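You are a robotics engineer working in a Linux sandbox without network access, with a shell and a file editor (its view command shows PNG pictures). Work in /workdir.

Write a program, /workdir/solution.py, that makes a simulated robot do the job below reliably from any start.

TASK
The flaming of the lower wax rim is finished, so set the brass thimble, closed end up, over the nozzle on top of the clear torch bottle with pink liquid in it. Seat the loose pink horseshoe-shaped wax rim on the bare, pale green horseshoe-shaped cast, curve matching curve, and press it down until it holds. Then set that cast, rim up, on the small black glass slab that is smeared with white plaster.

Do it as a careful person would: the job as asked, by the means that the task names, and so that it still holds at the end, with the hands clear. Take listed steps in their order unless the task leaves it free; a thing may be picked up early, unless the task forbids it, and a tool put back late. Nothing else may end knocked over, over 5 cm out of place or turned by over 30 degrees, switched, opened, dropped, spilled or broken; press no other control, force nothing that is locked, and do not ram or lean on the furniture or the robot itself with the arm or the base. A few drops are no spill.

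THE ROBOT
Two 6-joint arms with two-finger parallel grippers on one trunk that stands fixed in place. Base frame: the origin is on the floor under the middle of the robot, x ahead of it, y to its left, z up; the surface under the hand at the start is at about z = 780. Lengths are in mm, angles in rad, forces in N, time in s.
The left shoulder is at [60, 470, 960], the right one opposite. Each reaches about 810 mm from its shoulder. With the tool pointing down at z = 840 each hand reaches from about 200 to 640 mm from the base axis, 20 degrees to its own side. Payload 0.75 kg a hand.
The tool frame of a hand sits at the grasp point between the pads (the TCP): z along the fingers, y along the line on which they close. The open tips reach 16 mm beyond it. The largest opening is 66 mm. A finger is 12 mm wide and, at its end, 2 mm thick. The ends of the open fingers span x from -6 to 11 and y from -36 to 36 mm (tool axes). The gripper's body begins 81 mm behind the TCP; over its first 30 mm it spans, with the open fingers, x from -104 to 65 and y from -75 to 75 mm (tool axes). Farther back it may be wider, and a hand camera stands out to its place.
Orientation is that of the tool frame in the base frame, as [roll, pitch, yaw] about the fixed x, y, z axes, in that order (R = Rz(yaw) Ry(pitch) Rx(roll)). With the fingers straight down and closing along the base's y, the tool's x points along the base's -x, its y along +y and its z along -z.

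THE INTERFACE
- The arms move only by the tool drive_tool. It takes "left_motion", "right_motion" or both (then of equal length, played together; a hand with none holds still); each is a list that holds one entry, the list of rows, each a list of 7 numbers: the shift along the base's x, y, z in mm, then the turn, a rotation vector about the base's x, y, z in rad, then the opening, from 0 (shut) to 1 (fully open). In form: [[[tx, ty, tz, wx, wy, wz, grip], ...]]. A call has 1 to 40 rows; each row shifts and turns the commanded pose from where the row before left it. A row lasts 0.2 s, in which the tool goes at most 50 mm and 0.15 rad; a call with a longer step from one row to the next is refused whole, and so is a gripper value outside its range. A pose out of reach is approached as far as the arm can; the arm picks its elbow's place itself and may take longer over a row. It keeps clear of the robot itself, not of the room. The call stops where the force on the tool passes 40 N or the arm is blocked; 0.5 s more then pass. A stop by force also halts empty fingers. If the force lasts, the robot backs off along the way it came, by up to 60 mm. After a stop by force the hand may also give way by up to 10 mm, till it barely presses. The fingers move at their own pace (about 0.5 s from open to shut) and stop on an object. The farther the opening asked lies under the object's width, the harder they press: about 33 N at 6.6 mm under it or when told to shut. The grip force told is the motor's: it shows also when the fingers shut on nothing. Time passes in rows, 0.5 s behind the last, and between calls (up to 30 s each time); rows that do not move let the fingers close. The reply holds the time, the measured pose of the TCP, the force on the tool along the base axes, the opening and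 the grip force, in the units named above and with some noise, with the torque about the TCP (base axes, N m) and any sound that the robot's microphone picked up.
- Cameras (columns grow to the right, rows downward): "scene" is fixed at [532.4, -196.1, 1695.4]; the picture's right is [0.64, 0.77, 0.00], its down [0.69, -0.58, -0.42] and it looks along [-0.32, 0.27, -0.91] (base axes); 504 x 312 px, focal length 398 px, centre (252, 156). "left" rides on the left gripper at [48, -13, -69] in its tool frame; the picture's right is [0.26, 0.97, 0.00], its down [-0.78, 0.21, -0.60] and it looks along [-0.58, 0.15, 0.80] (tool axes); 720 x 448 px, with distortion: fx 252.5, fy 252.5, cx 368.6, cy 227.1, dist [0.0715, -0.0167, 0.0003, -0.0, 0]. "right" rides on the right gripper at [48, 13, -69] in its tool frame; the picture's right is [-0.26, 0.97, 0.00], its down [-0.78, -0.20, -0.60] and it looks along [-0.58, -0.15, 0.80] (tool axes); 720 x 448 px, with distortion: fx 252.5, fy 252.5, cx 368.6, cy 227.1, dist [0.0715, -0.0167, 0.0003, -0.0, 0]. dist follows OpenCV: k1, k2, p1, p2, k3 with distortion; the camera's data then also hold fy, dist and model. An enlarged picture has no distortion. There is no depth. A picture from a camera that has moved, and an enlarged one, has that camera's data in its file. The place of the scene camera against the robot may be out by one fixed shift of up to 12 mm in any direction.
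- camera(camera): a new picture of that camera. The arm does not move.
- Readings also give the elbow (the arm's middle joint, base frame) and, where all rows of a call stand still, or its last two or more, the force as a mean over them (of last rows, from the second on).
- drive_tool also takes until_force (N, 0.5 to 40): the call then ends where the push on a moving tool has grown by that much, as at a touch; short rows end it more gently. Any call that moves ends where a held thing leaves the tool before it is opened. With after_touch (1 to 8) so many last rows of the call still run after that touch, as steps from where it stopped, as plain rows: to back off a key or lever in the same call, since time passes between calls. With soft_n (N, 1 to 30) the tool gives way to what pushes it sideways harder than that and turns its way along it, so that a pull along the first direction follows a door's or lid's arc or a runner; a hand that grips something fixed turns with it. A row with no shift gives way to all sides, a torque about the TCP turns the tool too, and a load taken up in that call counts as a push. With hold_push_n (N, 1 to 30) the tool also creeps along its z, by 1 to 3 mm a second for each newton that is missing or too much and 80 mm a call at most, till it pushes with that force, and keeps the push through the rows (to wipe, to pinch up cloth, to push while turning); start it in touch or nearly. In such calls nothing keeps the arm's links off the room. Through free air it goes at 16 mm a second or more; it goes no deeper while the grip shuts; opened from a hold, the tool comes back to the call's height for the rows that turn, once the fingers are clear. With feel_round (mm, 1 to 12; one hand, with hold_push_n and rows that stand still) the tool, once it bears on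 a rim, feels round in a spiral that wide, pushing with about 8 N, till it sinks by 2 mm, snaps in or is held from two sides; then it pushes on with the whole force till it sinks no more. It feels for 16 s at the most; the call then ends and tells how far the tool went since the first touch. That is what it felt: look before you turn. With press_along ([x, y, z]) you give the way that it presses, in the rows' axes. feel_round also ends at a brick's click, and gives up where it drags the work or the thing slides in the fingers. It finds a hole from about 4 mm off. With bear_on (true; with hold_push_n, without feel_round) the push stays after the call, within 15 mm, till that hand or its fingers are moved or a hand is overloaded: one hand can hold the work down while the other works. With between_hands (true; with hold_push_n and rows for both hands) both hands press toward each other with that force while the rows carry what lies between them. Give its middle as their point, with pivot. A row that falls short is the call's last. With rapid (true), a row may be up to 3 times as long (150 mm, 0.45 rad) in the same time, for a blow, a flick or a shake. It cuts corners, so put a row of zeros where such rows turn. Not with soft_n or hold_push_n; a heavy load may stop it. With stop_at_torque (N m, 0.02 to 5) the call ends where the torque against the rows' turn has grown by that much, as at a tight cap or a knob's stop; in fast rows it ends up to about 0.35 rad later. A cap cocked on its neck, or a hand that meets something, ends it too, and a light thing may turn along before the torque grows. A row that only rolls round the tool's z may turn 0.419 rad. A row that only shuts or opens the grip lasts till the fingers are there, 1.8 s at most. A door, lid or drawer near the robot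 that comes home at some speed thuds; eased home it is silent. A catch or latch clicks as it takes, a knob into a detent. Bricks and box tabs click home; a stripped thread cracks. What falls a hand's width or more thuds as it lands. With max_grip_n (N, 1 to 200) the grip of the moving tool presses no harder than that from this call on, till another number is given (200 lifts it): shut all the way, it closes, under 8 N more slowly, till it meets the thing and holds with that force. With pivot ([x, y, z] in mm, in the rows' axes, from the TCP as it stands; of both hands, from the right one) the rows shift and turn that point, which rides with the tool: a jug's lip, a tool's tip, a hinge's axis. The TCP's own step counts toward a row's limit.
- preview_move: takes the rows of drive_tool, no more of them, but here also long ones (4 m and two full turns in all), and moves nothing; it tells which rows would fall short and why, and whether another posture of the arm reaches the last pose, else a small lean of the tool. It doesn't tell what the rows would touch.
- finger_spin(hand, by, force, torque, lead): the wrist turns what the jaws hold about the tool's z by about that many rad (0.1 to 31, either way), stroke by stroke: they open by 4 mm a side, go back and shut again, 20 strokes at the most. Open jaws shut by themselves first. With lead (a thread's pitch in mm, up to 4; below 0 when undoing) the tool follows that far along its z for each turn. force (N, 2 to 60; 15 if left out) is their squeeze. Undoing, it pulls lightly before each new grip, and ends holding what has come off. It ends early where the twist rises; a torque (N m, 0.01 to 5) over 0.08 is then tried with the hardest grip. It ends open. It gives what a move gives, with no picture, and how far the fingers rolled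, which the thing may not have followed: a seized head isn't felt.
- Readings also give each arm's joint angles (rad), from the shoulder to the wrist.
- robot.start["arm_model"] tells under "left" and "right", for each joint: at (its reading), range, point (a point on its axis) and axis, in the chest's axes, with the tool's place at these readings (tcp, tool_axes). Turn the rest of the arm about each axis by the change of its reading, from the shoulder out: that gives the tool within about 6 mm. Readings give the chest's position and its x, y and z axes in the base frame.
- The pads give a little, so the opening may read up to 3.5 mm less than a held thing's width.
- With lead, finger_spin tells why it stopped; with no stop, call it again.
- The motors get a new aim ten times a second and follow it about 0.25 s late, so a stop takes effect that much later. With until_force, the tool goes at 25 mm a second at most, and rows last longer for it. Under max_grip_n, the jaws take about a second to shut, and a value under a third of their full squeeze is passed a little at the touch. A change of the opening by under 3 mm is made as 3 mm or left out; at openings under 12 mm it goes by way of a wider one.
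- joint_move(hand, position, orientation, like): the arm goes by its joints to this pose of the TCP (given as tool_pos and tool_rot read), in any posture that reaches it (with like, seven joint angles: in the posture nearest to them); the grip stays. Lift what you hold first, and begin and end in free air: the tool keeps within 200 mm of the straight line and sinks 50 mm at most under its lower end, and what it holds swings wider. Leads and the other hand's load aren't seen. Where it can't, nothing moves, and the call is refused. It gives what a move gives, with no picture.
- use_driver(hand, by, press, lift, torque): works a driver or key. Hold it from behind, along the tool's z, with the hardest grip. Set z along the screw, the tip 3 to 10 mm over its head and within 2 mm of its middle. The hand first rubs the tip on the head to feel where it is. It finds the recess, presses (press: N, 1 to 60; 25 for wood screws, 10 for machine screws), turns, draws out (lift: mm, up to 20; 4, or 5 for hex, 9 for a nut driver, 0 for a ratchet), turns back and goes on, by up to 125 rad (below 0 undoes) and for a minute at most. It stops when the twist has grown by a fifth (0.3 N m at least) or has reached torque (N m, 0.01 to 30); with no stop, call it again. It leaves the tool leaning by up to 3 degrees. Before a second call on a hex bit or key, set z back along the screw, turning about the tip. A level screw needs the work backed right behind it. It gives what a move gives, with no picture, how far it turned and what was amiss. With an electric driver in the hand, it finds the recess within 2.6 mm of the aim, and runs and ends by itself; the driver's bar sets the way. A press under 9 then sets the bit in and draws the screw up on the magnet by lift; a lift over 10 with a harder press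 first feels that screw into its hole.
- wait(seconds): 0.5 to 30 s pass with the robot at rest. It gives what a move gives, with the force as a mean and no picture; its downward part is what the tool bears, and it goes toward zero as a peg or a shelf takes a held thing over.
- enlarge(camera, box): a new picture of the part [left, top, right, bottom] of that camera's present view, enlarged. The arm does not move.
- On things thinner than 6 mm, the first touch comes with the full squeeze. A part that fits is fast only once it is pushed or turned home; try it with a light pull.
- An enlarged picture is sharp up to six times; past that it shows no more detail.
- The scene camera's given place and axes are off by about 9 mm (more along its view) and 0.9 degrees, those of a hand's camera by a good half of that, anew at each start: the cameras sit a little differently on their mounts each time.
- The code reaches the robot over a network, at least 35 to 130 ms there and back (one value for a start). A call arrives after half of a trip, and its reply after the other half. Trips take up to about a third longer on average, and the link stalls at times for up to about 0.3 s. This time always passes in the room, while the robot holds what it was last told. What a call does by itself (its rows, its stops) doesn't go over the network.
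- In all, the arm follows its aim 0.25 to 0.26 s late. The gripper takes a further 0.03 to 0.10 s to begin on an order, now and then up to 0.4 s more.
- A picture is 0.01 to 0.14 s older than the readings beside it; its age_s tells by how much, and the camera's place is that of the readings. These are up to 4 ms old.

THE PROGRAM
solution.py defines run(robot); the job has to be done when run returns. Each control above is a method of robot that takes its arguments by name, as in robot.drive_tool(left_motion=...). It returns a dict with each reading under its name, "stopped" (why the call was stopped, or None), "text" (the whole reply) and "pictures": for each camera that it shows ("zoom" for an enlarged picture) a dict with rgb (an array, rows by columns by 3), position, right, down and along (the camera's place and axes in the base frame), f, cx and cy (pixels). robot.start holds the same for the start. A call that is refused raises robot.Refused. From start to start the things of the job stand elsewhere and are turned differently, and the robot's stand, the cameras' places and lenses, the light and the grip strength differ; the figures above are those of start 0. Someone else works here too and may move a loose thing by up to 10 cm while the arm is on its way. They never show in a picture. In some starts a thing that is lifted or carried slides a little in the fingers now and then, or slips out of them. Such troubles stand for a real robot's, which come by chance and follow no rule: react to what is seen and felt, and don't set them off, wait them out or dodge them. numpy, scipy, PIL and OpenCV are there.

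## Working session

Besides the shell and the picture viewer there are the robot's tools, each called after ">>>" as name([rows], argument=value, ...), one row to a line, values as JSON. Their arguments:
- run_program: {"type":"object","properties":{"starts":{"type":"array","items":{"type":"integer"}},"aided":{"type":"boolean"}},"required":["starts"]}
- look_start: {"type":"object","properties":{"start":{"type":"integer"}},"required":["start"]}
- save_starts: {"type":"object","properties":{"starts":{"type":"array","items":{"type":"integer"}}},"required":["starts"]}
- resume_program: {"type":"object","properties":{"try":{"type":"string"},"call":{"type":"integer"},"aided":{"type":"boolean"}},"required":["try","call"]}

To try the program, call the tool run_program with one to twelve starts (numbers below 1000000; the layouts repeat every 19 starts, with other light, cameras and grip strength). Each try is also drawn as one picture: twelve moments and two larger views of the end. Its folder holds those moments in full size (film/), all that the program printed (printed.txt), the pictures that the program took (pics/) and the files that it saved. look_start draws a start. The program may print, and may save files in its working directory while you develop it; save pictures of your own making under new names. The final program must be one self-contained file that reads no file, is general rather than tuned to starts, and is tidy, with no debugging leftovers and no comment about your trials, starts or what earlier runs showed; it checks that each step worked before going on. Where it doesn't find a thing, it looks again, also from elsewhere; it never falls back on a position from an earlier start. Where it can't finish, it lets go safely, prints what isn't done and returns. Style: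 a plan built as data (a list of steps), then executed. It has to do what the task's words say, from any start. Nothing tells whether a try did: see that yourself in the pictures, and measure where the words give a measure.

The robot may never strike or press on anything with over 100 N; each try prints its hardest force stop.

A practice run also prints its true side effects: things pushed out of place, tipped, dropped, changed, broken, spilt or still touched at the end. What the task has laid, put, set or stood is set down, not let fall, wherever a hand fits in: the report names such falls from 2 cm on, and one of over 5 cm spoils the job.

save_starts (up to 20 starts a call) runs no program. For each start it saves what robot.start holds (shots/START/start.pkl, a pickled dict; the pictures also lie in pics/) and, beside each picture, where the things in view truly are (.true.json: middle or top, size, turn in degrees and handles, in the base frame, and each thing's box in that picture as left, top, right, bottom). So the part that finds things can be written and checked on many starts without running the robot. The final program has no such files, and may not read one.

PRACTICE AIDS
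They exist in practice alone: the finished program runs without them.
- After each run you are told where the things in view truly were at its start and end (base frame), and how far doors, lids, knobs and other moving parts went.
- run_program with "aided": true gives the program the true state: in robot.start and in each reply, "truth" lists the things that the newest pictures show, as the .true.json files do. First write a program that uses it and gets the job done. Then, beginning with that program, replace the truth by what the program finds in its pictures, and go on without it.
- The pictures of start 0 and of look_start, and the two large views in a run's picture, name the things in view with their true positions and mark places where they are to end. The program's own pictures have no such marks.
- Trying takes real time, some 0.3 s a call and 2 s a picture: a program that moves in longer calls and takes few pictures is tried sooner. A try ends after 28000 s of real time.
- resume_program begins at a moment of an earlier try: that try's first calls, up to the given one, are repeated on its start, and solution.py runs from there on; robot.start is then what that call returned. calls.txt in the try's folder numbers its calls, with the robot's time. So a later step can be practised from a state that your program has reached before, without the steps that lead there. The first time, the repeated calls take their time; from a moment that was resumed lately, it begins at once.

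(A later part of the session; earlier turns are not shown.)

```bash
cd /workdir; cat src/j_worker.py
```

```text
# ------------------------------------------------------------------ handling the things

# The holds at which the fingers may take a thing (a point and a heading each), their leans with the best first,
# their opening beforehand, the width and the force with which they then hold it, a cost for a poor hold, and
# how far the thing may shift in it.
Grip = namedtuple("Grip", "holds leans opening width force drawback play", defaults=[0.0, GRIPPED])

ALL_ROUND = np.radians(np.arange(0, 360, 15))
ANY_TURN = [upright(0, 0, 0, yaw) for yaw in ALL_ROUND[::3]]

# A thing goes onto a target, into one of the seats given in the target's frame. It is carried by one of the grips.
# The spare grips and seats serve to set it aside, out of a tight spot. It comes down through the heights in turn
# and may end so many mm beside its seat. If the two make a whole, it is pressed home. The remedies are steps that
# right it if it has tumbled. If there are seats aloft, the other hand first holds it out there, by a spare grip.
Step = namedtuple("Step", "words thing target grips spare_grips seats heights tolerance whole remedies spare_seats "
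                  "seats_aloft", defaults=[[], ANY_TURN, (20,), 20.0, None, [], ANY_TURN, []])

PINCH = np.array([1.0, 0.0, 11.0])
SIDESTEPS = [np.zeros(3)] + [turn(UP * angle) @ [radius, 0, 0] for radius in (30, 60) for angle in ALL_ROUND[::3]]
WELL_INSIDE = 345.0
SPARE_SPOTS = [frame((WELL_INSIDE + x, y, 0)) for x in (0, 45) for y in range(-160, 161, 40)]
ELBOW_ROOM = 90.0
LOOKOUTS = [(330, 130, 1030), (450, 250, 1030), (270, 330, 1030)]
PRESS_FORCES = (5, 9, 13, 17, 21, 25)
OFFERS = 2
PATIENCE = 24


def backed(pose, length):
    return pose @ frame(UP * -length)


class Worker:
    """Carries out steps, by sight."""

    def __init__(self, robot, models):
        self.robot, self.ear, self.offers = robot, Ear(), 0
        self.parked, self.doubtful, self.done = set(), set(), set()
        self.hands = [Hand(robot, side, self.ear) for side in ("left", "right")]
        self.cameras = {hand: Camera(robot, hand.side, hand) for hand in self.hands}
        self.cameras[None] = Camera(robot, "scene")
        self.things = {name: Thing(name, model) for name, model in {**models, "bench": BENCH}.items()}
        self.things["bench"].assume(frame(UP * TABLE), play=FINGER_FIT)
        self.bench = Bench(list(self.things.values()))
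        self.first_shots = [camera.shot(robot.start["pictures"][camera.name]) for camera in self.cameras.values()]

    def look_round(self, names):
        """Calibrates the hands' cameras and looks for the things in the pictures of the start."""
        for hand, shot in zip(self.hands, self.first_shots):
            if not self.bench.calibrate(shot):
                self.park(hand)
                self.bench.calibrate(shot.camera.wide())
        for name in names:
            self.bench.search(self.first_shots, [self.things[name]], ())

    # ---- moving about

    def room(self, hand, ignored=(), width=None, brushed=()):
        things = [thing for thing in self.bench.things if thing not in ignored]
        return Room(hand, width or hand.width, things, brushed=brushed)

    def travel(self, hand, pose):
        others = [other for other in self.hands if other is not hand]
        self.parked.discard(hand)
        hand.follow(Room(hand, hand.width, self.bench.things, others).route(hand.joints_for(pose)))

    def rise(self, hand, level):
        height = level - hand.pose[2, 3]
        if height > 5:
            hand.follow(hand.swing(hand.joints, self.room(hand).lifted(hand.joints, height)))

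    def park(self, hand):
        if hand not in self.parked:
            self.travel(hand, frame((230, 330 * hand.sign, 1050), pointing(-0.6 * hand.sign)))
            self.parked.add(hand)

    def go_alone(self, hand, pose):
        for other in self.hands:
            if other is not hand:
                self.park(other)
        self.travel(hand, pose)

    def come_to_view(self, hand, pose, thing):
        """Goes to a pose, or so far beside it that the camera sees the thing well."""
        room, camera = self.room(hand), self.cameras[hand]
        steps = [step for step in SIDESTEPS if step[0] > -1 or pose[0, 3] + step[0] > WELL_INSIDE]
        costs = [(room.cost(frame(step) @ pose), step) for step in steps]
        views = [(self.bench.in_view(camera, frame(step) @ pose, thing), cost, step)
                 for cost, step in costs if cost < math.inf]
        if not views:
            raise Trouble(f"the {hand.side} hand cannot get near the {thing.name}")
        most = max(seen for seen, _, _ in views) + 1.0
        merits = [min(seen / most, 0.85) - 0.05 * cost - 0.003 * np.linalg.norm(step) for seen, cost, step in views]
        _, _, step = views[np.argmax(merits)]
        LOG("view", thing.name, step, most)
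        go = self.travel if thing.bearer in self.hands else self.go_alone
        go(hand, frame(step) @ pose)

    # ---- looking

    def locate(self, things, hints=()):
        """Searches for any of the things: from where the hands are, then from higher up, then from elsewhere."""
        for level in (TABLE + 90, TABLE + 230):
            for hand in self.hands:
                self.rise(hand, level)
            if self.bench.search([camera.wide() for camera in self.cameras.values()], things, hints):
                return True
        for x, y, z in LOOKOUTS:
            for hand in self.hands:
                self.go_alone(hand, frame((x, y * hand.sign, z), pointing(-0.5 * hand.sign, 0.55)))
                if self.bench.search([self.cameras[hand].wide(), self.cameras[None].wide()], things, hints):
                    return True
        return False

    def inspect(self, thing, forms):
        """Looks from near by how and in which form a thing lies; at a cup's end, to tell which way round it is."""
        cup, middle, views = thing.model.cup, apply(thing.pose, UP * thing.model.level), []
        for hand in self.hands:
            room = self.room(hand)
            for heading, lean in itertools.product(ALL_ROUND[::2], (0.2, 0.5)):
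                pose = backed(frame(middle, pointing(heading, lean)), 90.0)
                sight = unit(middle - (pose @ self.cameras[hand].mount.pose)[:3, 3])
                facing = abs(sight @ ((thing.pose @ cup.frame)[:3, 2] if cup else UP))
                views.append((room.cost(pose) - 12 * min(facing, 0.7), hand, pose))
        cost, hand, pose = min(views, key=lambda view: view[0])
        if cost == math.inf:
            self.bench.forget(thing)
            raise Trouble(f"no hand can get near the {thing.name}")
        self.go_alone(hand, pose)
        shot = self.cameras[hand].close_up([thing], 20.0)
        thing = thing if cup else self.bench.likeliest(shot, thing, forms)
        if not self.bench.spot(shot, thing, least=self.bench.GOOD):
            self.bench.forget(thing)
            raise Trouble(f"the {thing.name} is not where it was")
        self.doubtful.clear()
        if cup and wrong_way_round(shot.picture, relation(shot.chain, thing.chain())[0] @ cup.frame):
            pose = thing.pose @ upright(0, 0, 0, cup.turn)
            self.bench.forget(thing)
            self.things[cup.reverse].assume(pose, play=FALLEN)

    def find_both(self, step):
        """Finds whichever of a step's two things is missing; one may lie on the other, or have tumbled."""
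        thing, target, seat = self.things[step.thing], self.things[step.target], step.seats[0]
        tumbled_forms = [self.things[remedy.thing] for remedy in step.remedies]
        for forms, other, link in (([thing, *tumbled_forms], target, seat), ([target], thing, inverse(seat))):
            if not any(form.place for form in forms):
                self.doubtful.update(form for form in forms if len(forms) > 1 or form.play is FALLEN)
                hints = [other.pose @ link] if other.place and not other.bearer else []
                if not self.locate(forms, [hint for hint in hints if hint[2, 3] > TABLE - 5]):
                    raise Trouble(f"the {forms[0].name} is nowhere to be seen", PATIENCE // 3)
            for form in forms:
                if form.place and form in self.doubtful:
                    self.inspect(form, forms)

    def look(self, hand, *things):
        """Fits anew those of the things that a hand's camera should see; gives those that it did see."""
        camera = self.cameras[hand]
        if hand.grip == 0 and not hand.holding():
            raise Trouble(f"the {hand.side} hand has lost its hold")
        if self.ear.last == "pop":
            raise Trouble("a joint has popped apart")
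        things = [thing for thing in things if self.bench.in_view(camera, hand.pose, thing) > 60]
        shot = things and camera.close_up(things, 16.0)
        seen = [thing for thing in things if self.bench.spot(shot, thing)]
        for thing in things:
            if thing not in seen and thing.bearer is not hand:
                if thing.bearer not in self.hands:
                    self.bench.forget(thing)
                raise Trouble(f"the {thing.name} is not where it was")
        return seen

    def align(self, hand, goal, things, tolerance):
        """Glides to a goal that is worked out anew after each look at the things."""
        for _ in range(4):
            hand.glide(goal())
            self.look(hand, *things)
            miss = difference(inverse(hand.pose) @ goal())
            LOG("align", miss * [1, 1, 1, 57, 57, 57])
            if np.abs(miss * [1, 1, 0.6, 25, 25, 25]).max() < tolerance:
                return

    def seated(self, step):
        """Whether the thing is in one of its seats."""
        thing, target = self.things[step.thing], self.things[step.target]
        for seat in step.seats:
            miss = inverse(target.pose @ seat) @ thing.pose
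            if (np.linalg.norm(miss[:2, 3]) < step.tolerance and abs(miss[2, 3]) < 3.5 and tilt_of(miss) < 0.11
                    and abs(yaw_of(miss)) < 0.2):
                return True
        return False

    def supports(self, thing):
        """The things on or against which a thing lies, unless they tower over it."""
        own = apply(thing.pose, thing.bulk)
        others = {other: apply(other.pose, other.bulk) for other in self.bench.things if other.place}
        return [other for other, points in others.items() if other is not thing
                and (cdist(own, points) < 10).any() and points[:, 2].max() < own[:, 2].max() + 15]

    # ---- choosing

    def on_free_bench(self, step):
        """The step with its seats repeated all over the free part of the bench that both hands reach."""
        thing = self.things[step.thing]
        others = [other for other in self.bench.things if other.place and other is not thing]
        taken = np.vstack([apply(other.pose, other.bulk) for other in others])
        free = np.array([np.linalg.norm((taken - spot[:3, 3])[:, :2], axis=1).min(initial=ELBOW_ROOM)
                         * (np.linalg.norm((thing.pose - spot)[:2, 3]) > 30) for spot in SPARE_SPOTS])
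        spots = [spot for spot, space in zip(SPARE_SPOTS, free) if space >= 0.9 * free.max()]
        return step._replace(seats=[spot @ seat for spot in spots for seat in step.seats])

    def set_aside(self, step):
        """Sets a step's thing down on the bench, by any of its grips."""
        aside = Step("set aside", step.thing, "bench", step.grips + step.spare_grips, seats=step.spare_seats)
        self.carry_out(self.on_free_bench(aside))

    def best_seat(self, room, step, grasp, bound=math.inf):
        """The cost of the easiest seat for a thing held in a grasp, and that seat."""
        best = (bound, None)
        for seat in step.seats:
            cost = room.cost(self.things[step.target].pose @ seat @ grasp, best[0], step.heights[0])
            best = (cost, seat) if cost < best[0] else best
        return best

    def best_grasp(self, step):
        """The hand, the grip and the tool's pose in the thing's frame that suit both ends of a step best."""
        thing, target, best = self.things[step.thing], self.things[step.target], (math.inf, None, None, None)
        for grip in step.grips:
            for hand in (each for each in self.hands if each is not thing.bearer):
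                fetch = self.room(hand, [thing], grip.opening, self.supports(thing))
                deliver = self.room(hand, [thing, target], grip.opening)
                for lean in grip.leans:
                    grasps = [frame(point, pointing(heading, lean)) @ frame(-PINCH) for point, heading in grip.holds]
                    drawback = grip.drawback + 2 * (lean - grip.leans[0]) ** 2
                    costs = [fetch.cost(thing.pose @ grasp, best[0] - drawback, 40.0) + drawback for grasp in grasps]
                    for k in np.argsort(costs)[:2]:
                        if costs[k] < best[0]:
                            cost, seat = self.best_seat(deliver, step, grasps[k], best[0] - costs[k])
                            best = best if seat is None else (costs[k] + cost, hand, grip, grasps[k])
        LOG("grasp", best[0], best[1] and (best[1].side, best[2].opening, (thing.pose @ best[3])[:3, 2] * 57))
        return best[1:]

    # ---- skills

    def take(self, hand, thing, grip, grasp):
        """Takes a thing from where it lies or from the other hand."""
        giver = thing.bearer if thing.bearer in self.hands else None
        hand.open(grip.opening)
        self.align(hand, lambda: backed(thing.pose @ grasp, 32.0), [thing], 3.0)
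        self.align(hand, lambda: thing.pose @ grasp, [thing], 2.0)
        hand.shut(grip.width, grip.force)
        LOG("width", hand.width, hand.squeeze)
        self.offers, held = 0, hand.holding()
        if held or not giver:
            play = difference(inverse(hand.pose) @ thing.pose @ grasp) * [1, 0, 1, 0, 1, 0]
            thing.assume(hand.pose @ small(play) @ inverse(grasp), hand, grip.play)
        if not held:
            raise Trouble(f"the fingers missed the {thing.name}")
        if giver:
            giver.open()
            giver.glide(backed(giver.pose, 55.0))

    def hold_out(self, step):
        """Holds the thing out for the other hand; gives the step with those holds that are left free."""
        thing, offer = self.things[step.thing], Step("hold out", step.thing, "bench", step.spare_grips,
                                                     seats=step.seats_aloft)
        self.fetch(offer)
        hand, grasp = thing.bearer, inverse(thing.place.pose)
        _, seat = self.best_seat(self.room(hand), offer, grasp)
        if seat is None:
            raise Trouble(f"the {hand.side} hand cannot hold the {thing.name} out")
        self.go_alone(hand, self.things["bench"].pose @ seat @ grasp)
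        self.look(hand, thing)
        free = [[hold for hold in grip.holds if math.dist(hold[0], apply(grasp, PINCH)) > 30] for grip in step.grips]
        return step._replace(grips=[grip._replace(holds=holds) for grip, holds in zip(step.grips, free)])

    def set_down(self, hand, step, seat):
        thing, target = self.things[step.thing], self.things[step.target]

        def goal(height):
            return raised(target.pose @ seat @ inverse(thing.place.pose), height)

        self.come_to_view(hand, goal(step.heights[0] + 12), target)
        self.look(hand, thing, target)
        for height in step.heights:
            self.align(hand, lambda: goal(height), [thing, target], 1.5)
        self.offers += 1
        hand.lower(goal(0))
        self.look(hand, thing, target)
        LOG("rel", difference(inverse(target.pose @ seat) @ thing.pose) * [1, 1, 1, 57, 57, 57])
        if step.target != "bench" and not self.seated(step):
            hand.glide(raised(hand.pose, step.heights[0]))
            raise Trouble(f"the {thing.name} did not come to rest on the {target.name}")

    def fasten(self, hand, step):
        """Presses the held thing home, then tries the joint with a light pull."""
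        thing, target = self.things[step.thing], self.things[step.target]
        hand.press(thing.pose[:3, 3], PRESS_FORCES)
        self.look(hand, thing, target)
        LOG("rel", difference(inverse(target.pose @ step.seats[0]) @ thing.pose) * [1, 1, 1, 57, 57, 57])
        down, lying, floor = hand.pose, target.pose, target.pose[2, 3]
        target.assume(lying, thing, JOINED)
        try:
            hand.glide(raised(down, 16.0))
            shot = self.cameras[hand].close_up([thing, target], 16.0)
            self.bench.spot(shot, thing)
            holds = hand.holding() and self.bench.spot(shot, target, may_have_moved=False)
            if holds:
                hand.lower(down)
                lying = target.pose
        finally:
            target.assume(upright(*lying[:2, 3], floor, yaw_of(lying)))
        if not holds:
            self.ear.last = None if hand.holding() else self.ear.last
            raise Trouble(f"the {thing.name} does not hold on the {target.name}")

    def let_go(self, hand, step):
        """Opens the hand, draws it back and looks whether the thing stays in its seat."""
        thing, target = self.things[step.thing], self.things[step.target]
        thing.assume(thing.pose, target, SET_DOWN)
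        hand.open()
        hand.glide(backed(hand.pose, 55.0))
        seen = self.look(hand, target, thing)
        LOG("rel", difference(inverse(target.pose) @ thing.pose) * [1, 1, 1, 57, 57, 57])
        if step.target != "bench" and not (thing in seen and self.seated(step)):
            raise Trouble(f"the {thing.name} is not well seated on the {target.name}")

    def fetch(self, step):
        """Takes the thing in the grasp that suits the step, unless it turns out to be in its seat already."""
        thing = self.things[step.thing]
        hand, grip, grasp = self.best_grasp(self.hold_out(step) if step.seats_aloft else step)
        if hand is None and step.spare_grips:
            self.set_aside(step)
            hand, grip, grasp = self.best_grasp(step)
        if hand is None:
            self.bench.forget(thing)
            raise Trouble(f"no hand can take the {thing.name} to the {step.target}", PATIENCE // 6)
        self.come_to_view(hand, backed(thing.pose @ grasp, 70.0), thing)
        if thing in self.look(hand, thing, *self.supports(thing)) and self.seated(step) and not step.whole:
            return
        self.take(hand, thing, grip, grasp)
        if not self.seated(step):
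            hand.glide(raised(hand.pose, 25.0))
            self.look(hand, thing)

    def deliver(self, hand, step):
        """Brings the held thing to the easiest seat, or sets it aside if the grasp will not do."""
        thing, target = self.things[step.thing], self.things[step.target]
        _, seat = self.best_seat(self.room(hand, [target]), step, inverse(thing.place.pose))
        if step.spare_grips and (seat is None or self.offers >= OFFERS):
            self.set_aside(step)
            raise Trouble(f"the {thing.name} has to be taken anew")
        if seat is None:
            raise Trouble(f"the {hand.side} hand cannot set the {thing.name} down")
        self.set_down(hand, step, seat)

    def carry_out(self, step):
        """Does what is left to do of a step."""
        thing, target = self.things[step.thing], self.things[step.target]
        self.find_both(step)
        for remedy in step.remedies:
            if self.things[remedy.thing].place:
                self.carry_out(self.on_free_bench(remedy))
                self.bench.forget(self.things[remedy.thing])
                raise Trouble(f"the {thing.name} had tumbled")
        if thing.bearer not in self.hands:
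            self.fetch(step)
        if thing.bearer in self.hands:
            hand = thing.bearer
            if not self.seated(step):
                self.deliver(hand, step)
            if step.whole:
                self.fasten(hand, step)
            self.let_go(hand, step)
        if step.whole:
            self.things[step.whole].assume(target.pose)
            self.bench.forget(target)

    # ---- seeing the job through

    def notice_losses(self):
        """Opens a hand that has lost its hold and lifts it clear."""
        for hand in self.hands:
            if hand.grip == 0 and not hand.holding():
                self.bench.forget(hand)
                hand.open()
                self.rise(hand, hand.pose[2, 3] + 45)

    def come_apart(self, step):
        """Whether a whole has popped apart or is to be seen no more; if so, its parts count singly again."""
        thing, target, whole = (self.things[name] for name in (step.thing, step.target, step.whole))
        if self.ear.last != "pop" and (whole.place or self.locate([whole])):
            return False
        thing.play = target.play = FALLEN
        if whole.bearer in self.hands:
            thing.assume(whole.pose @ step.seats[0], whole.bearer, GRIPPED)
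        self.bench.forget(whole)
        thing.hints = target.hints = whole.hints
        self.ear.last = None
        return True

    def advance(self, steps):
        """Does, in their order, the steps that are not done or have come undone, and draws the hands clear."""
        self.notice_losses()
        for number, step in enumerate(steps):
            if step.whole and step.words in self.done and self.come_apart(step):
                self.done -= {later.words for later in steps[number:]}
        if self.ear.last == "pop":
            self.ear.last = None
        for step in steps:
            if step.words not in self.done:
                self.carry_out(step)
                self.done.add(step.words)
        for hand in self.hands:
            self.park(hand)

    def review(self, steps):
        """Strikes off again each step whose thing the scene camera does not show where it was set."""
        for step in (each for each in steps if not each.whole):
            thing = self.things[step.thing]
            if not self.bench.spot(self.cameras[None].close_up([thing], 20.0), thing):
                self.bench.forget(thing)
            if not (thing.place and self.seated(step)):
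                self.done.remove(step.words)

    def wind_up(self, steps):
        """Sets down what a hand still holds and draws the hands clear."""
        self.notice_losses()
        for step in [each for step in steps for each in (step, *step.remedies)]:
            if self.things[step.thing].bearer in self.hands:
                self.set_aside(step)
        for hand in self.hands:
            self.park(hand)

    def persist(self, action, argument):
        """Repeats an action that runs into trouble; tells whether it came off in the end."""
        patience = PATIENCE
        while patience > 0:
            try:
                action(argument)
                return True
            except (Trouble, self.robot.Refused) as trouble:
                LOG("TROUBLE", trouble)
                print(trouble)
                patience -= trouble.weight if isinstance(trouble, Trouble) else 1
        return False
```

```bash
cd /workdir; cat src/f_survey.py src/h_bench.py
```

```text
# ------------------------------------------------------------------ where things and hands truly are

class Unknown:
    """A pose known only roughly: a first guess, and how far off that may be along and about the given axes."""

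    def __init__(self, guess, spread, axes=np.eye(4)):
        self.guess = self.pose = guess
        self.spread = twists(axes) * spread

    def miss(self):
        return difference(inverse(self.guess) @ self.pose)

    def nudge(self, step):
        self.pose = self.pose @ small(step)

    def after(self, pose):
        pose = pose @ self.pose
        return pose, {self: twists(pose)}


class JointErrors:
    """How far an arm's joints stand from their readings."""

    spread = np.diag([0.015, 0.011, 0.016, 0.04, 0.033, 0.045])

    def __init__(self):
        self.angles = np.zeros(6)

    def miss(self):
        return self.angles

    def nudge(self, step):
        self.angles = self.angles + step


class Posture(namedtuple("Posture", "kinematics errors joints")):
    """An arm at given joint readings."""

    def after(self, _):
        joints = self.joints + self.errors.angles
        return self.kinematics.forward(joints), {self.errors: self.kinematics.twists(joints)}


def follow_chain(chain):
    """The pose at the end of a chain of postures and unknowns, and how each unknown moves it."""
    pose, effects = np.eye(4), {}
    for link in chain:
        pose, effect = link.after(pose)
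        effects.update(effect)
    return pose, effects


def relation(camera, thing):
    """The pose of one chain's end as seen from another's, and how each unknown changes it."""
    (eye, moves_eye), (pose, moves_thing) = follow_chain(camera), follow_chain(thing)
    into = twists(inverse(pose))
    effects = {unknown: into @ (moves_thing.get(unknown, 0) - moves_eye.get(unknown, 0))
               for unknown in {**moves_eye, **moves_thing}}
    return inverse(eye) @ pose, effects


class Survey:
    """Finds the unknowns that agree best with all the outlines fitted so far."""

    def __init__(self):
        self.sightings, self.slots, self.covariance = [], {}, np.zeros((0, 0))

    def indices(self, unknowns):
        return np.array([self.slots[unknown] + k for unknown in unknowns for k in range(6)], int)

    def expect(self, camera, thing):
        """The pose in which a camera should see a thing, and its covariance."""
        pose, effects = relation(camera, thing)
        known = [unknown for unknown in effects if unknown in self.slots]
        slopes, at = np.hstack([np.zeros((6, 0))] + [effects[unknown] for unknown in known]), self.indices(known)
        fresh = [effect @ unknown.spread for unknown, effect in effects.items() if unknown not in self.slots]
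        spread = slopes @ self.covariance[np.ix_(at, at)] @ slopes.T + sum(part @ part.T for part in fresh)
        return pose, spread + 1e-8 * np.eye(6)

    def surprise(self, camera, thing, fit):
        """How many standard deviations a fit lies from what was expected."""
        pose, spread = self.expect(camera, thing)
        miss = fit.pull - fit.root @ difference(inverse(fit.pose) @ pose)
        return math.sqrt(miss @ np.linalg.solve(np.eye(6) + fit.root @ spread @ fit.root.T, miss))

    def add(self, camera, thing, fit):
        self.sightings.append((camera, thing, fit))
        for unknown in relation(camera, thing)[1]:
            self.slots.setdefault(unknown, 6 * len(self.slots))
        for _ in range(4):
            if self.improve() < 0.3:
                break

    def improve(self):
        """One least-squares step, in which sightings that disagree count for less; gives its size."""
        normal = block_diag(*[np.linalg.inv(unknown.spread @ unknown.spread.T) for unknown in self.slots])
        right = -normal @ np.concatenate([unknown.miss() for unknown in self.slots])
        for number, (camera, thing, fit) in enumerate(self.sightings, 1):
            pose, effects = relation(camera, thing)
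            slopes, at = fit.root @ np.hstack(list(effects.values())), self.indices(effects)
            miss = fit.pull - fit.root @ difference(inverse(fit.pose) @ pose)
            weight = 1.0 if number == len(self.sightings) else 1 / (1 + miss @ miss / 36)
            normal[np.ix_(at, at)] += weight * slopes.T @ slopes
            right[at] += weight * slopes.T @ miss
        self.covariance = np.linalg.inv(normal)
        step = self.covariance @ right
        for unknown, slot in self.slots.items():
            unknown.nudge(step[slot:slot + 6])
        return np.abs(step.reshape(-1, 6) * [1, 1, 1, 50, 50, 50]).max()


# ------------------------------------------------------------------ keeping track of the bench

class Thing:
    """Something with a model, which lies on the bench or rides on a hand or on another thing."""

    def __init__(self, name, model):
        self.name, self.model, self.bulk = name, model, bulk(model)
        self.bearer, self.place, self.play, self.hints = None, None, RESTING, []

    def base(self):
        return self.bearer.chain() if self.bearer else []

    def chain(self):
        return self.base() + [self.place]

    @property
    def pose(self):
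        return follow_chain(self.chain())[0]

    def rides_on(self, other):
        return self.bearer is other or isinstance(self.bearer, Thing) and self.bearer.rides_on(other)

    def fresh_place(self, relative):
        """A place on its bearer that is as yet unconfirmed; in a hand, it is the fingers that limit the play."""
        return Unknown(relative, self.play, inverse(relative) if isinstance(self.bearer, Hand) else np.eye(4))

    def loose_axes(self):
        """The axes about which it may have turned: the line between the pads, the vertical or, after a fall, any."""
        if isinstance(self.bearer, Hand):
            return [self.place.pose[1, :3]]
        level = [turn(UP * angle)[0] for angle in np.radians((0, 45, 90, 135)) if self.play is FALLEN]
        return [UP, *level] if self.model.turn_step else []

    def assume(self, pose, bearer=None, play=RESTING):
        """Takes it to be at a pose from now on, give or take the play."""
        self.bearer, self.play = bearer, play
        self.place = self.fresh_place(inverse(follow_chain(self.base())[0]) @ pose)


class Camera:
    """One of the robot's cameras, fixed in the room or riding on a hand."""

    def __init__(self, robot, name, hand=None):
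        self.robot, self.name, self.hand = robot, name, hand
        data = robot.start["pictures"][name]
        self.lens, told = Picture(data), told_place(data)
        self.mount = Unknown(inverse(hand.told) @ told, MOUNT) if hand else Unknown(told, SCENE_MOUNT)
        self.fingers = Unknown(DOWNWARD, FINGER_FIT)
        bench = Chart(inverse(told) @ frame((380, 0, TABLE)), 400, 8).points()[:, 35:66].reshape(-1, 3)
        pixels = self.lens.project(bench)
        pixels = pixels[self.lens.shows(pixels, self.blocked(self.lens, 8.0))]
        self.grey = np.exp([np.median(sample(colour, pixels[None])) for colour in self.lens.colours])

    def chain(self):
        return (self.hand.chain() if self.hand else []) + [self.mount]

    def blocked(self, picture, margin):
        """Mask of the pixels that the fingers hide, with a margin in mm."""
        mask = picture.blank()
        if self.hand:
            fingers(self.hand.width).parts[0].solid.cover(picture, inverse(self.mount.pose) @ self.fingers.pose, mask)
        return grown(mask, margin * picture.focal[0] / 100)

    def shot(self, data):
        if self.hand:
            self.hand.new_stance()
        return Shot(self, self.chain(), Picture(data, self.grey))

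    def wide(self):
        return self.shot(self.robot.camera(camera=self.name)["pictures"][self.name])

    def close_up(self, things, margin):
        """An enlarged picture of some things with a margin in mm; a wide one if they are out of view."""
        points = np.vstack([apply(relation(self.chain(), thing.chain())[0], thing.bulk) for thing in things])
        pixels, margin = self.lens.project(points), margin * self.lens.focal[0] / max(np.median(points[:, 2]), 50.0)
        low, high = np.maximum(pixels.min(0) - margin, 0), np.minimum(pixels.max(0) + margin, self.lens.size)
        if (high - low).min() < 16:
            return self.wide()
        return self.shot(self.robot.enlarge(camera=self.name, box=[int(v) for v in (*low, *high)])["pictures"]["zoom"])


Shot = namedtuple("Shot", "camera chain picture")
Find = namedtuple("Find", "merit contrast place fit")


def grown(mask, pixels):
    return cv2.dilate(mask, np.ones((2 * int(pixels) + 3,) * 2, np.uint8))


def on_bench(points, margin):
    return np.abs(points[..., 0] - 410) < 230 - margin


def distance(pose, thing):
    """How far the middle of a thing is from the camera in whose frame its pose is given."""
    return np.linalg.norm(apply(pose, UP * thing.model.level))


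class Bench:
    """Finds the things in pictures and keeps their places up to date."""

    FAIR, GOOD, SURE = 0.45, 0.68, 0.85
    SMALL_TURNS = (-0.1, 0.1, -0.2, 0.2, -0.33, 0.33, -0.5, 0.5)

    def __init__(self, things):
        self.things, self.survey = things, Survey()

    def calibrate(self, shot):
        """Finds how a hand's camera sits from the fingertips in its picture; tells whether they showed well."""
        camera, picture, model = shot.camera, shot.picture, fingers(shot.camera.hand.width)
        guess, spread = self.survey.expect([camera.mount], [camera.fingers])
        tips = [tube[0].mean(0) for tube in model.parts[0].solid.tubes]

        def fit_tips(pose, reaches):
            elsewhere = picture.blank() + 1
            for column, row in picture.project(apply(pose, tips)):
                cv2.circle(elsewhere, (int(column), int(row)), int(0.44 * picture.focal[0]), 0, cv2.FILLED)
            return trace(picture, elsewhere, model, pose, guess, spread, reaches)

        shifts = itertools.product((-4, 4), (-4, 4), (-9, 0, 9))
        rough = [fit_tips(frame(shift) @ guess, (8, 8, 5, 3.5)).pose for shift in shifts]
        fit = max((fit_tips(pose, (3, 2, 1.2, 1.2, *[0.8] * 5)) for pose in rough), key=lambda each: each.agreement)
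        LOG('fingers', camera.name, fit.agreement, fit.length, self.survey.surprise([camera.mount], [camera.fingers], fit))
        if fit.agreement > self.GOOD:
            self.survey.add([camera.mount], [camera.fingers], fit)
        return fit.agreement > self.GOOD

    @staticmethod
    def hidden(camera, eye, picture, thing, poses):
        """Mask of what hides a thing: the fingers and what stands higher, or level with it and nearer.

        The poses of the things are in the frame of the camera, whose own pose is the eye.
        """
        mask = picture.blank()
        for other, pose in poses.items():
            higher = eye[2, :3] @ (pose - poses[thing])[:3, 3]
            if pose[2, 3] > 0 and (higher > 3 or higher > -3 and distance(pose, other) < distance(poses[thing], thing)):
                for part in other.model.parts:
                    part.solid.cover(picture, pose, mask)
        return grown(mask, picture.focal[0] / 150) | camera.blocked(picture, 1.2)

    def in_view(self, camera, tool, thing):
        """The length of a thing's outline that a hand's camera would see from a tool pose."""
        eyes = [pose @ camera.mount.pose for pose in (tool, camera.hand.pose)]
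        poses = {other: inverse(eyes[other.rides_on(camera.hand)]) @ other.pose for other in self.things if other.place}
        mask = self.hidden(camera, eyes[0], camera.lens, thing, poses)
        return sum(part.solid.outline(camera.lens, poses[thing], mask)[2].sum() for part in thing.model.parts)

    def examine(self, shot, thing, place, turns=(), reach=0.0):
        """Fits a thing at a place, or within reach of it in the best of some turns."""
        guess, spread = self.survey.expect(shot.chain, thing.base() + [place])
        if guess[2, 3] < 20 or abs(inverse(guess)[2, 3] - thing.model.level) < 10:
            return Find(0.0, 0.0, place, None)
        poses = {other: relation(shot.chain, other.chain())[0] for other in self.things if other.place}
        eye, contrast, pose = follow_chain(shot.chain)[0], 0.0, guess
        hidden = self.hidden(shot.camera, eye, shot.picture, thing, {**poses, thing: guess})
        if reach:
            trials = [guess @ frame(rotation=turn(by)) for by in turns]
            contrast, pose = match(shot.picture, hidden, thing.model, trials, reach)
        if reach and thing.bearer is None:
            found = eye @ pose
            place = thing.fresh_place(upright(*found[:2, 3], place.guess[2, 3], yaw_of(found)))
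            guess, spread = self.survey.expect(shot.chain, [place])
        fit = trace(shot.picture, hidden, thing.model, pose, guess, spread)
        LOG('examine', shot, hidden, thing, fit, contrast)
        return Find(fit.agreement * min(fit.length / 45, 1.0), contrast, place, fit)

    def refit(self, shot, thing, reach=15.0):
        """Fits a thing where it was or, if that is not convincing, within reach of there."""
        place = thing.fresh_place(thing.place.pose)
        find = self.examine(shot, thing, place)
        if find.merit >= self.SURE:
            return find
        turns = [np.zeros(3)] + [axis * angle for axis in thing.loose_axes() for angle in self.SMALL_TURNS]
        return max(find, self.examine(shot, thing, place, turns, reach), key=lambda each: each.merit)

    def likeliest(self, shot, thing, forms):
        """Puts in a thing's place that one of its forms which a picture bears out best."""
        pose, merits, thing.place = thing.pose, {}, None
        for form in forms:
            form.assume(pose, play=FALLEN)
            merits[form], form.place = self.refit(shot, form).merit, None
        LOG("forms", {form.name: round(float(merit), 2) for form, merit in merits.items()})
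        best = max(forms, key=merits.get)
        best.assume(pose, play=FALLEN)
        return best

    def spot(self, shot, thing, reach=15.0, least=FAIR, may_have_moved=True):
        """Looks for a thing about where it was, and takes a good find into the survey."""
        find = self.refit(shot, thing, reach)
        if find.merit < least:
            LOG('reject', thing, shot, find)
            return False
        surprise = self.survey.surprise(shot.chain, thing.chain(), find.fit)
        if surprise > 5:
            if not may_have_moved or find.merit < self.GOOD:
                LOG('reject', thing, shot, find)
                return False
            thing.place = find.place
        self.survey.add(shot.chain, thing.chain(), find.fit)
        LOG('accept', thing, shot, find, surprise)
        return True

    def scan(self, shot, thing, hints):
        """How well a picture shows a thing at the likeliest places on the bench, and at some hinted ones."""
        eye, model = follow_chain(shot.chain)[0], thing.model
        turns = [UP * math.radians(angle) for angle in range(0, 360, model.turn_step or 360)]
        plane = inverse(eye) @ frame((400, 0, TABLE + min(model.level, 40)))
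        places = patches(shot.picture, shot.camera.blocked(shot.picture, 1.2), model, plane,
                         lambda points: on_bench(apply(eye, points), 0.0), 4)
        poses = [upright(x, y, TABLE) for x, y, _ in apply(eye, places)] + [*thing.hints, *hints]
        reach = 55.0 if model is SLAB else 25.0
        finds = [self.examine(shot, thing, thing.fresh_place(pose), turns, reach) for pose in poses]
        return [find for find in finds if on_bench(find.place.pose[:3, 3], 25.0)]

    def forget(self, thing):
        """Gives up the place of a thing and of what rides on it or on a hand, but for a hint where to look again."""
        lost = {other: other.pose for other in self.things if other.place and (other is thing or other.rides_on(thing))}
        for other, pose in lost.items():
            other.hints = [upright(*pose[:2, 3], TABLE)]
            other.bearer, other.place, other.play = None, None, FALLEN if other.bearer else other.play

    def search(self, shots, things, hints):
        """Looks all over some pictures for any of the things; a find counts once an enlarged picture bears it out."""
        finds = [(min(find.contrast, 0.6) * find.merit ** 2, find, shot, thing)
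                 for thing in things for shot in shots for find in self.scan(shot, thing, hints)]
        for score, find, shot, thing in sorted(finds, key=lambda entry: -entry[0])[:3 * len(things)]:
            thing.place = find.place
            LOG("candidate", thing.name, shot.camera.name, score, find.merit, find.place.pose[:2, 3])
            if score > 0.13 and self.spot(shot.camera.close_up([thing], 20.0), thing, least=self.GOOD):
                for other in shots:
                    if other is not shot:
                        self.spot(other, thing, 45.0, may_have_moved=False)
                return True
            thing.place = None
        return False
```

```bash
cd /workdir; cat src/g_hand.py src/k_plan.py; cat dev/flip.py
```

```text
# ------------------------------------------------------------------ driving a hand

# How far a pose may be off: mm along, then rad about, its axes.
STANCE = (0.5, 0.5, 0.4, 0.003, 0.003, 0.002)
MOUNT = (2.8, 3.3, 6.2, 0.006, 0.006, 0.007)
SCENE_MOUNT = (6.0, 6.0, 11.0, 0.011, 0.011, 0.013)
FINGER_FIT = (0.3, 0.3, 0.3, 0.004, 0.004, 0.004)
RESTING = (100.0, 100.0, 0.3, 0.004, 0.004, 1.0)
FALLEN = (100.0, 100.0, 6.0, 0.16, 0.16, 1.0)
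GRIPPED = (3.0, 0.8, 3.0, 0.03, 0.15, 0.05)
TWISTED = (4.0, 4.0, 4.0, 0.2, 0.2, 0.2)
SET_DOWN = (4.0, 4.0, 3.0, 0.08, 0.08, 0.1)
JOINED = (0.7, 0.7, 0.7, 0.015, 0.015, 0.02)


class Trouble(Exception):
    """Something went otherwise than planned; its weight tells how much patience that takes."""

    def __init__(self, message, weight=1):
        super().__init__(message)
        self.weight = weight


class Ear:
    """Remembers the last sound of a push fit: a snap as it goes home, a pop as it comes apart."""

    def __init__(self):
        self.last = None

    def listen(self, reply):
        heard = " ".join(line for line in reply["text"].splitlines() if line.startswith("heard"))
        self.last = [self.last, *re.findall("snap|pop", heard)][-1]


class Hand:
    """One arm: where it truly is, and how to drive it through the dead band that friction gives each joint."""

    DEAD_BAND = np.array([0.003, 0.017, 0.0085, 0.002, 0.0045, 0.0035])
    SAG = np.array([0.003, -0.004, 0.0, -0.004, -0.016, 0.002])
    STIFFNESS = np.array([150.0, 170.0, 170.0, 50.0, 50.0, 50.0]) * 1000
    LIFT = np.array([0, -1 / 450, 0, 0, 0, 0])
    MAX_SHIFT, MAX_TURN, MAX_ROWS = 45.0, 0.14, 40

    def __init__(self, robot, side, ear):
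        self.robot, self.side, self.ear, self.sign = robot, side, ear, 1 if side == "left" else -1
        self.kinematics = Kinematics(robot.start["arm_model"][side], np.array(robot.start["chest position"]))
        self.read(robot.start)
        self.aim, self.bias, self.sense = self.told.copy(), np.zeros(6), np.zeros(6)
        if tilt_of(self.told @ DOWNWARD) < 0.03:
            self.aim[:3, :3], self.bias = pointing(yaw_of(self.told @ DOWNWARD)), -self.SAG
        self.band, self.grip, self.opening, self.load = self.DEAD_BAND.copy(), 1.0, FULL_OPENING, None
        self.errors, self.stance, self.stance_joints = JointErrors(), Unknown(np.eye(4), STANCE), self.joints

    def read(self, reply):
        self.reply = reply
        rotation = Rotation.from_euler("xyz", reply[self.side + "_tool_rot"]).as_matrix()
        self.told = frame(reply[self.side + "_tool_pos"], rotation)
        self.width, self.squeeze = reply[self.side + "_grip_width"], reply[self.side + "_finger_force"]
        coarse = np.array(reply[self.side + "_joint angles"])[Kinematics.JOINTS]
        fine = self.kinematics.solve(self.told)
        self.joints = fine if fine is not None and np.abs(fine - coarse).max() < 0.006 else coarse

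    def chain(self):
        return [Posture(self.kinematics, self.errors, self.joints), self.stance]

    @property
    def pose(self):
        return follow_chain(self.chain())[0]

    def pose_at(self, joints):
        return self.kinematics.forward(joints + self.errors.angles) @ self.stance.pose

    def joints_for(self, pose):
        joints = self.kinematics.solve(pose @ inverse(self.stance.pose))
        return None if joints is None else joints - self.errors.angles

    def new_stance(self):
        """Allows for a small error of its own in each posture from which a picture is taken."""
        if np.abs(self.joints - self.stance_joints).max() > 0.001:
            self.stance, self.stance_joints = Unknown(np.eye(4), STANCE), self.joints

    def send(self, commands, **options):
        """Plays commanded joint angles, one set to a row; tells whether the arm went through them all."""
        rows, last = [], self.aim
        for aim in map(self.kinematics.forward, commands):
            shift, spin = aim[:3, 3] - last[:3, 3], turn_vector(aim[:3, :3] @ last[:3, :3].T)
            count = int(max(np.linalg.norm(shift) / self.MAX_SHIFT, np.linalg.norm(spin) / self.MAX_TURN)) + 1
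            rows += [[float(v) for v in np.r_[shift / count, spin / count, self.grip]]] * count
            last = aim
        for first in range(0, len(rows), self.MAX_ROWS):
            self.read(self.robot.drive_tool(**{self.side + "_motion": [rows[first:first + self.MAX_ROWS]]}, **options))
            self.ear.listen(self.reply)
            if self.reply["stopped"] or "out of reach" in self.reply["text"]:
                LOG("STOP", self.reply["stopped"], self.told[:3, 3])
                self.aim, self.bias, self.sense = self.told, np.zeros(6), np.zeros(6)
                return False
        self.aim = last
        return True

    def follow(self, path, touching=False):
        """Takes the joints through a path, and learns from where they end unless the hand may touch something."""
        start, commands = self.joints, []
        for last, joints in zip([start] + path, path):
            self.sense = np.where(np.abs(joints - last) > 0.0008, np.sign(joints - last), self.sense)
            commands.append(joints - self.bias + self.sense * self.band)
        if not self.send(commands):
            raise Trouble(self.reply["stopped"] or f"the {self.side} arm fell short")
        miss = self.joints - path[-1]
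        LOG("follow", self.side, len(path), (self.joints - start) * 1000, miss * 1000, (self.told - self.kinematics.forward(path[-1]))[:3, 3])
        if not touching:
            far = np.abs(self.joints - start).max() > 0.25
            self.bias = self.bias + (1.0 if far else 0.45) * miss
            self.band = np.maximum(self.band - (0.0 if far else 0.06) * self.sense * miss, 0)

    def line(self, goal, stride):
        """Joint angles along the straight way to a pose."""
        start = self.pose
        shift, spin = goal[:3, 3] - start[:3, 3], turn_vector(goal[:3, :3] @ start[:3, :3].T)
        count = int(max(np.linalg.norm(shift) / stride, np.linalg.norm(spin) / 0.1)) + 1
        path = [self.joints_for(frame(start[:3, 3] + shift * share, turn(spin * share) @ start[:3, :3]))
                for share in np.arange(1, count + 1) / count]
        if any(joints is None for joints in path):
            raise Trouble(f"the {self.side} arm cannot reach that far")
        return path

    def glide(self, goal, stride=10.0, touching=False):
        self.follow(self.line(goal, stride), touching)

    def swing(self, start, goal, stride=30.0):
        """Joint angles between two postures, easing in and out, so that the tool's reach and height change evenly."""
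        arm, path, bends = self.kinematics, [], 0.01 * np.eye(6)[1:3]
        length = np.linalg.norm((arm.forward(goal) - arm.forward(start))[:3, 3])
        count = int(1.4 * max(length / stride, np.abs(goal - start).max() / 0.13)) + 2
        first, last = arm.reach(start), arm.reach(goal)
        for share in (1 - np.cos(np.linspace(0, math.pi, count + 1)[1:])) / 2:
            joints = start + (goal - start) * share
            reach = arm.reach(joints)
            slopes = np.column_stack([arm.reach(joints + bend) - reach for bend in bends])
            path.append(joints + np.linalg.solve(slopes, first + (last - first) * share - reach) @ bends)
        return path

    def lower(self, goal):
        """Comes down to a pose and aims a little past it, so that what the hand holds comes to rest."""
        self.glide(goal, 4.0, touching=True)
        LOG("touch", 0, (self.pose - goal)[:3, 3], self.reply[self.side + "_wrist_force"])
        self.send([self.line(raised(goal, -2.8), math.inf)[-1] - self.bias + self.sense * self.band] * 2)
        LOG("touch", 3, (self.pose - goal)[:3, 3], self.reply[self.side + "_wrist_force"])

    def press(self, point, forces):
        """Bears straight down on a point with ever more of the forces until there is a snap, then eases off."""
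        leverage = self.kinematics.twists(self.joints).T @ np.r_[-UP, np.cross(point, -UP)] / self.STIFFNESS
        rest, last, self.sense = self.joints - self.bias, 0.0, np.zeros(6)

        def ramp(start, end):
            return self.send([rest + force * leverage + self.band * np.tanh(2 * force * leverage / self.band)
                              for force in np.r_[np.linspace(start, end, 5)[1:], end]])

        for force in forces:
            if self.ear.last == "snap":
                break
            if not ramp(last, force):
                return
            last = force
            LOG("press", force, self.pose[:3, 3], self.reply[self.side + "_wrist_force"], self.width, self.squeeze)
        ramp(last, 0.0)

    def move_fingers(self, grip, force, done):
        """Moves the fingers while the arm rests."""
        self.grip, self.sense, rest = grip, np.zeros(6), self.joints - self.bias
        for _ in range(6):
            self.send([rest] * 4, max_grip_n=force)
            if done():
                break

    def open(self, opening=None):
        """Opens the fingers so far, or as far as they were before they shut."""
        self.opening = opening or self.opening
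        if abs(self.width - self.opening) > 3 or self.grip == 0:
            self.move_fingers(self.opening / FULL_OPENING, 200, lambda: abs(self.width - self.opening) < 3)

    def shut(self, width, force):
        """Shuts the fingers with a force on something of about that width."""
        self.load = (width, force)
        self.move_fingers(0.0, force, lambda: self.squeeze > 0.6 * force or self.width < 0.6 * width)

    def holding(self):
        """Whether the shut fingers have their load; if they have gone slack on it, they are shut again first."""
        width, force = self.load
        if self.squeeze < 0.3 * force and self.width > 0.6 * width:
            self.shut(width, force)
        return self.squeeze > 0.3 * force and 0.6 * width < self.width < width + 8


# ------------------------------------------------------------------ the job

def seats_on_slab():
    """For each turn that has one, the best place at which the cast stands well inside the slab and off the lump."""
    (low, high), seats = (LUMP.min((0, 1))[:2], LUMP.max((0, 1))[:2]), []
    places = np.mgrid[-32:0:2, -18:12:2].reshape(2, -1).T
    for yaw in ALL_ROUND:
        points = apply(upright(0, 0, 0, yaw), all_points(CAST))
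        spread = points[:, :2] + places[:, None]
        edge = (SLAB_SIZE[:2] / 2 - np.abs(spread[:, points[:, 2] < 1])).min((1, 2))
        gap = np.linalg.norm(spread - np.clip(spread, low, high), axis=2).min(1)
        margins = np.minimum(edge, gap)
        if margins.max() > 4.5:
            seats.append(upright(*places[margins.argmax()], SLAB_SIZE[2], yaw))
    return seats


SIDES = (math.pi / 2, -math.pi / 2)
RIM_SEAT = frame((-0.2, -3.0, 13.0))
RIM_UPTURNED = raised(DOWNWARD, 20.8)
ON_ITS_SIDE = Cup(frame((-17.0, 0, 14.45), turn([0, math.pi / 2, 0])), "toppled thimble", math.pi)
ON_ITS_HEAD = Cup(frame((0, 0, 34.0), turn([0, math.pi, 0])), "thimble", 0.0)
MODELS = {"thimble": THIMBLE, "torch": TORCH, "rim": RIM, "cast": CAST, "slab": SLAB}
LATER_MODELS = {"cast with the rim": joined(RIM, RIM_SEAT, CAST), "upturned rim": moved(RIM, RIM_UPTURNED),
                "toppled thimble": tumbled(THIMBLE, ON_ITS_SIDE, level=14.0, turn_step=15),
                "upturned thimble": tumbled(THIMBLE, ON_ITS_HEAD)}


def thimble_grips():
    """Leaning so that the camera sees its side; as a spare, with less opening and leaning either way."""
    grip = Grip([(UP * 15, heading) for heading in ALL_ROUND], (0.1, 0.0, 0.25, 0.4, 0.55, 0.7), FULL_OPENING, 29.0, 26)
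    return [grip], [grip._replace(leans=(0.0, 0.3, 0.6, -0.3, -0.6), opening=46.0, drawback=2.0)]


def tipping(words, thing, height, half_length):
    """The step that takes the tumbled thimble aslant and tips it so far that it settles on its next face."""
    ways, short = [(UP * height, heading) for heading in (0.0, math.pi)], 0.25
    from_above = Grip(ways, (0.0, 0.3, -0.3, 0.6), 50.0, 29.0, 26)
    aslant = [from_above._replace(holds=ways[:1], leans=(-0.6, -0.52, -0.68)),
              from_above._replace(holds=ways[1:], leans=(0.72, 0.62, 0.82))]
    middle = UP * (half_length * math.cos(short) + height * math.sin(short))
    tipped = frame(middle, turn([0, short - math.pi / 2, 0])) @ frame(UP * -height)
    seats = [each @ tipped for each in ANY_TURN]
    return Step(words, thing, "bench", aslant, [from_above], seats, spare_seats=ANY_TURN[2::4])


def arm_holds(seat, station, outward, height):
    """Holds on either arm of a rim in this seat: those that face its ends, and those that face its bend."""
    wall = apply(seat, horseshoe(RIM_CURVE, (-station, station), [(outward, height), (outward + 1, height)]))
    return [[(middle, angle_about(UP, np.eye(3)[0], outer - middle) + side * np.sign(middle[0]))
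             for middle, outer in wall] for side in SIDES]


def rim_grips(seat):
    """Across both arms of a rim that lies in this seat; as a spare, by one arm or the bend. Softly, as wax cracks.

    The pads cover its widest place, since its taper would push it out of them. Fingers that lean far hold it
    higher up, so that the corners of their tips stay off its sloping foot.
    """
    low, high = ([(apply(seat, point), side) for side in SIDES] for point in ((0, 18, 15.5), (0, 15, 18)))
    facing_ends, facing_bend = arm_holds(seat, 0.85, -1.0, 15.5)
    in_bend = [(apply(seat, (0, -15, 15.5)), heading) for heading in (0.0, math.pi)]
    return ([Grip(low, (0.2, 0.05, -0.1, -0.25, -0.4, 0.32), FULL_OPENING, 52.0, 13),
             Grip(high, (0.45, 0.58, 0.7), FULL_OPENING, 52.0, 13, 0.3)],
            [Grip(facing_ends, (0.0, 0.15, 0.3, 0.45, 0.58, -0.2, -0.4, -0.6), 32.0, 12.0, 11, 2.0),
             Grip(facing_bend, (0.0, -0.15, -0.3, 0.2, 0.4, 0.6, 0.75), 32.0, 12.0, 11, 2.0),
             Grip(in_bend, (0.0, 0.2, 0.4, 0.6, -0.2, -0.4), 36.0, 15.0, 11, 3.0)])


def turning_over():
    """The step in which one hand holds the upturned rim out on edge, and the other takes it by its top.

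    The first hand reaches well past the rim's flaring foot, on which it would have no grip.
    """
    past_foot, by_top = (sum(arm_holds(np.eye(4), *place), []) for place in ((0.75, 0.0, 9.0), (0.8, -1.0, 6.0)))
    giver = Grip(past_foot, (0.0, 0.2, -0.2, 0.4, -0.4), 34.0, 12.0, 11, play=TWISTED)
    taker = Grip(by_top, math.pi + np.array([0.0, 0.25, -0.25]), 34.0, 12.0, 11)
    aloft = [frame((WELL_INSIDE + 40, 0, 300), turn([side, 0, 0])) @ each for side in SIDES for each in ANY_TURN[::4]]
    return Step("turn the rim over", "upturned rim", "bench", [taker], [giver],
                [each @ RIM_UPTURNED for each in ANY_TURN], seats_aloft=aloft)


def plan():
    return [
        Step("set the thimble over the torch's nozzle", "thimble", "torch", *thimble_grips(),
             [upright(0, 0, 128.5, yaw) for yaw in ALL_ROUND], (39, 20), 6.0,
             remedies=[tipping("lay the thimble on its side", "upturned thimble", 17.0, 14.45),
                       tipping("stand the thimble up", "toppled thimble", 14.45, 17.0)]),
        Step("seat the rim on the cast and press it until it holds", "rim", "cast", *rim_grips(np.eye(4)),
             [RIM_SEAT], (22, 10), 5.0, whole="cast with the rim", remedies=[turning_over()]),
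        Step("set the cast on the slab", "cast with the rim", "slab", *rim_grips(RIM_SEAT),
             seats_on_slab(), (22, 12), 7.0),
    ]


def run(robot):
    steps, worker = plan(), Worker(robot, {**MODELS, **LATER_MODELS})
    worker.persist(worker.look_round, MODELS)
    if worker.persist(worker.advance, steps):
        worker.review(steps)
        if worker.persist(worker.advance, steps):
            return
    worker.persist(worker.wind_up, steps)
    for step in steps:
        if step.words not in worker.done:
            print("Not done:", step.words)


# dev only: lays the rim upside down and lets the program go on from there
def run(robot):
    steps, w = plan(), Worker(robot, {**MODELS, **LATER_MODELS})
    w.look_round(MODELS); rim = w.things['rim']; t = turning_over()
    w.persist(w.advance, steps[:1])
    back = t._replace(thing='rim', spare_grips=rim_grips(np.eye(4))[1][:2], grips=[t.grips[0]._replace(holds=sum(arm_holds(np.eye(4), .75, 0, 11.8), []), play=TWISTED)])
    try: w.find_both(back); w.carry_out(w.on_free_bench(back)); print('laid upside down')
    except Trouble as e: print('harness:', e)
    LOG('TEXT', 'FLIPPED')
    if rim.bearer not in w.hands: w.bench.forget(rim)
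    print(w.persist(w.advance, steps))
```

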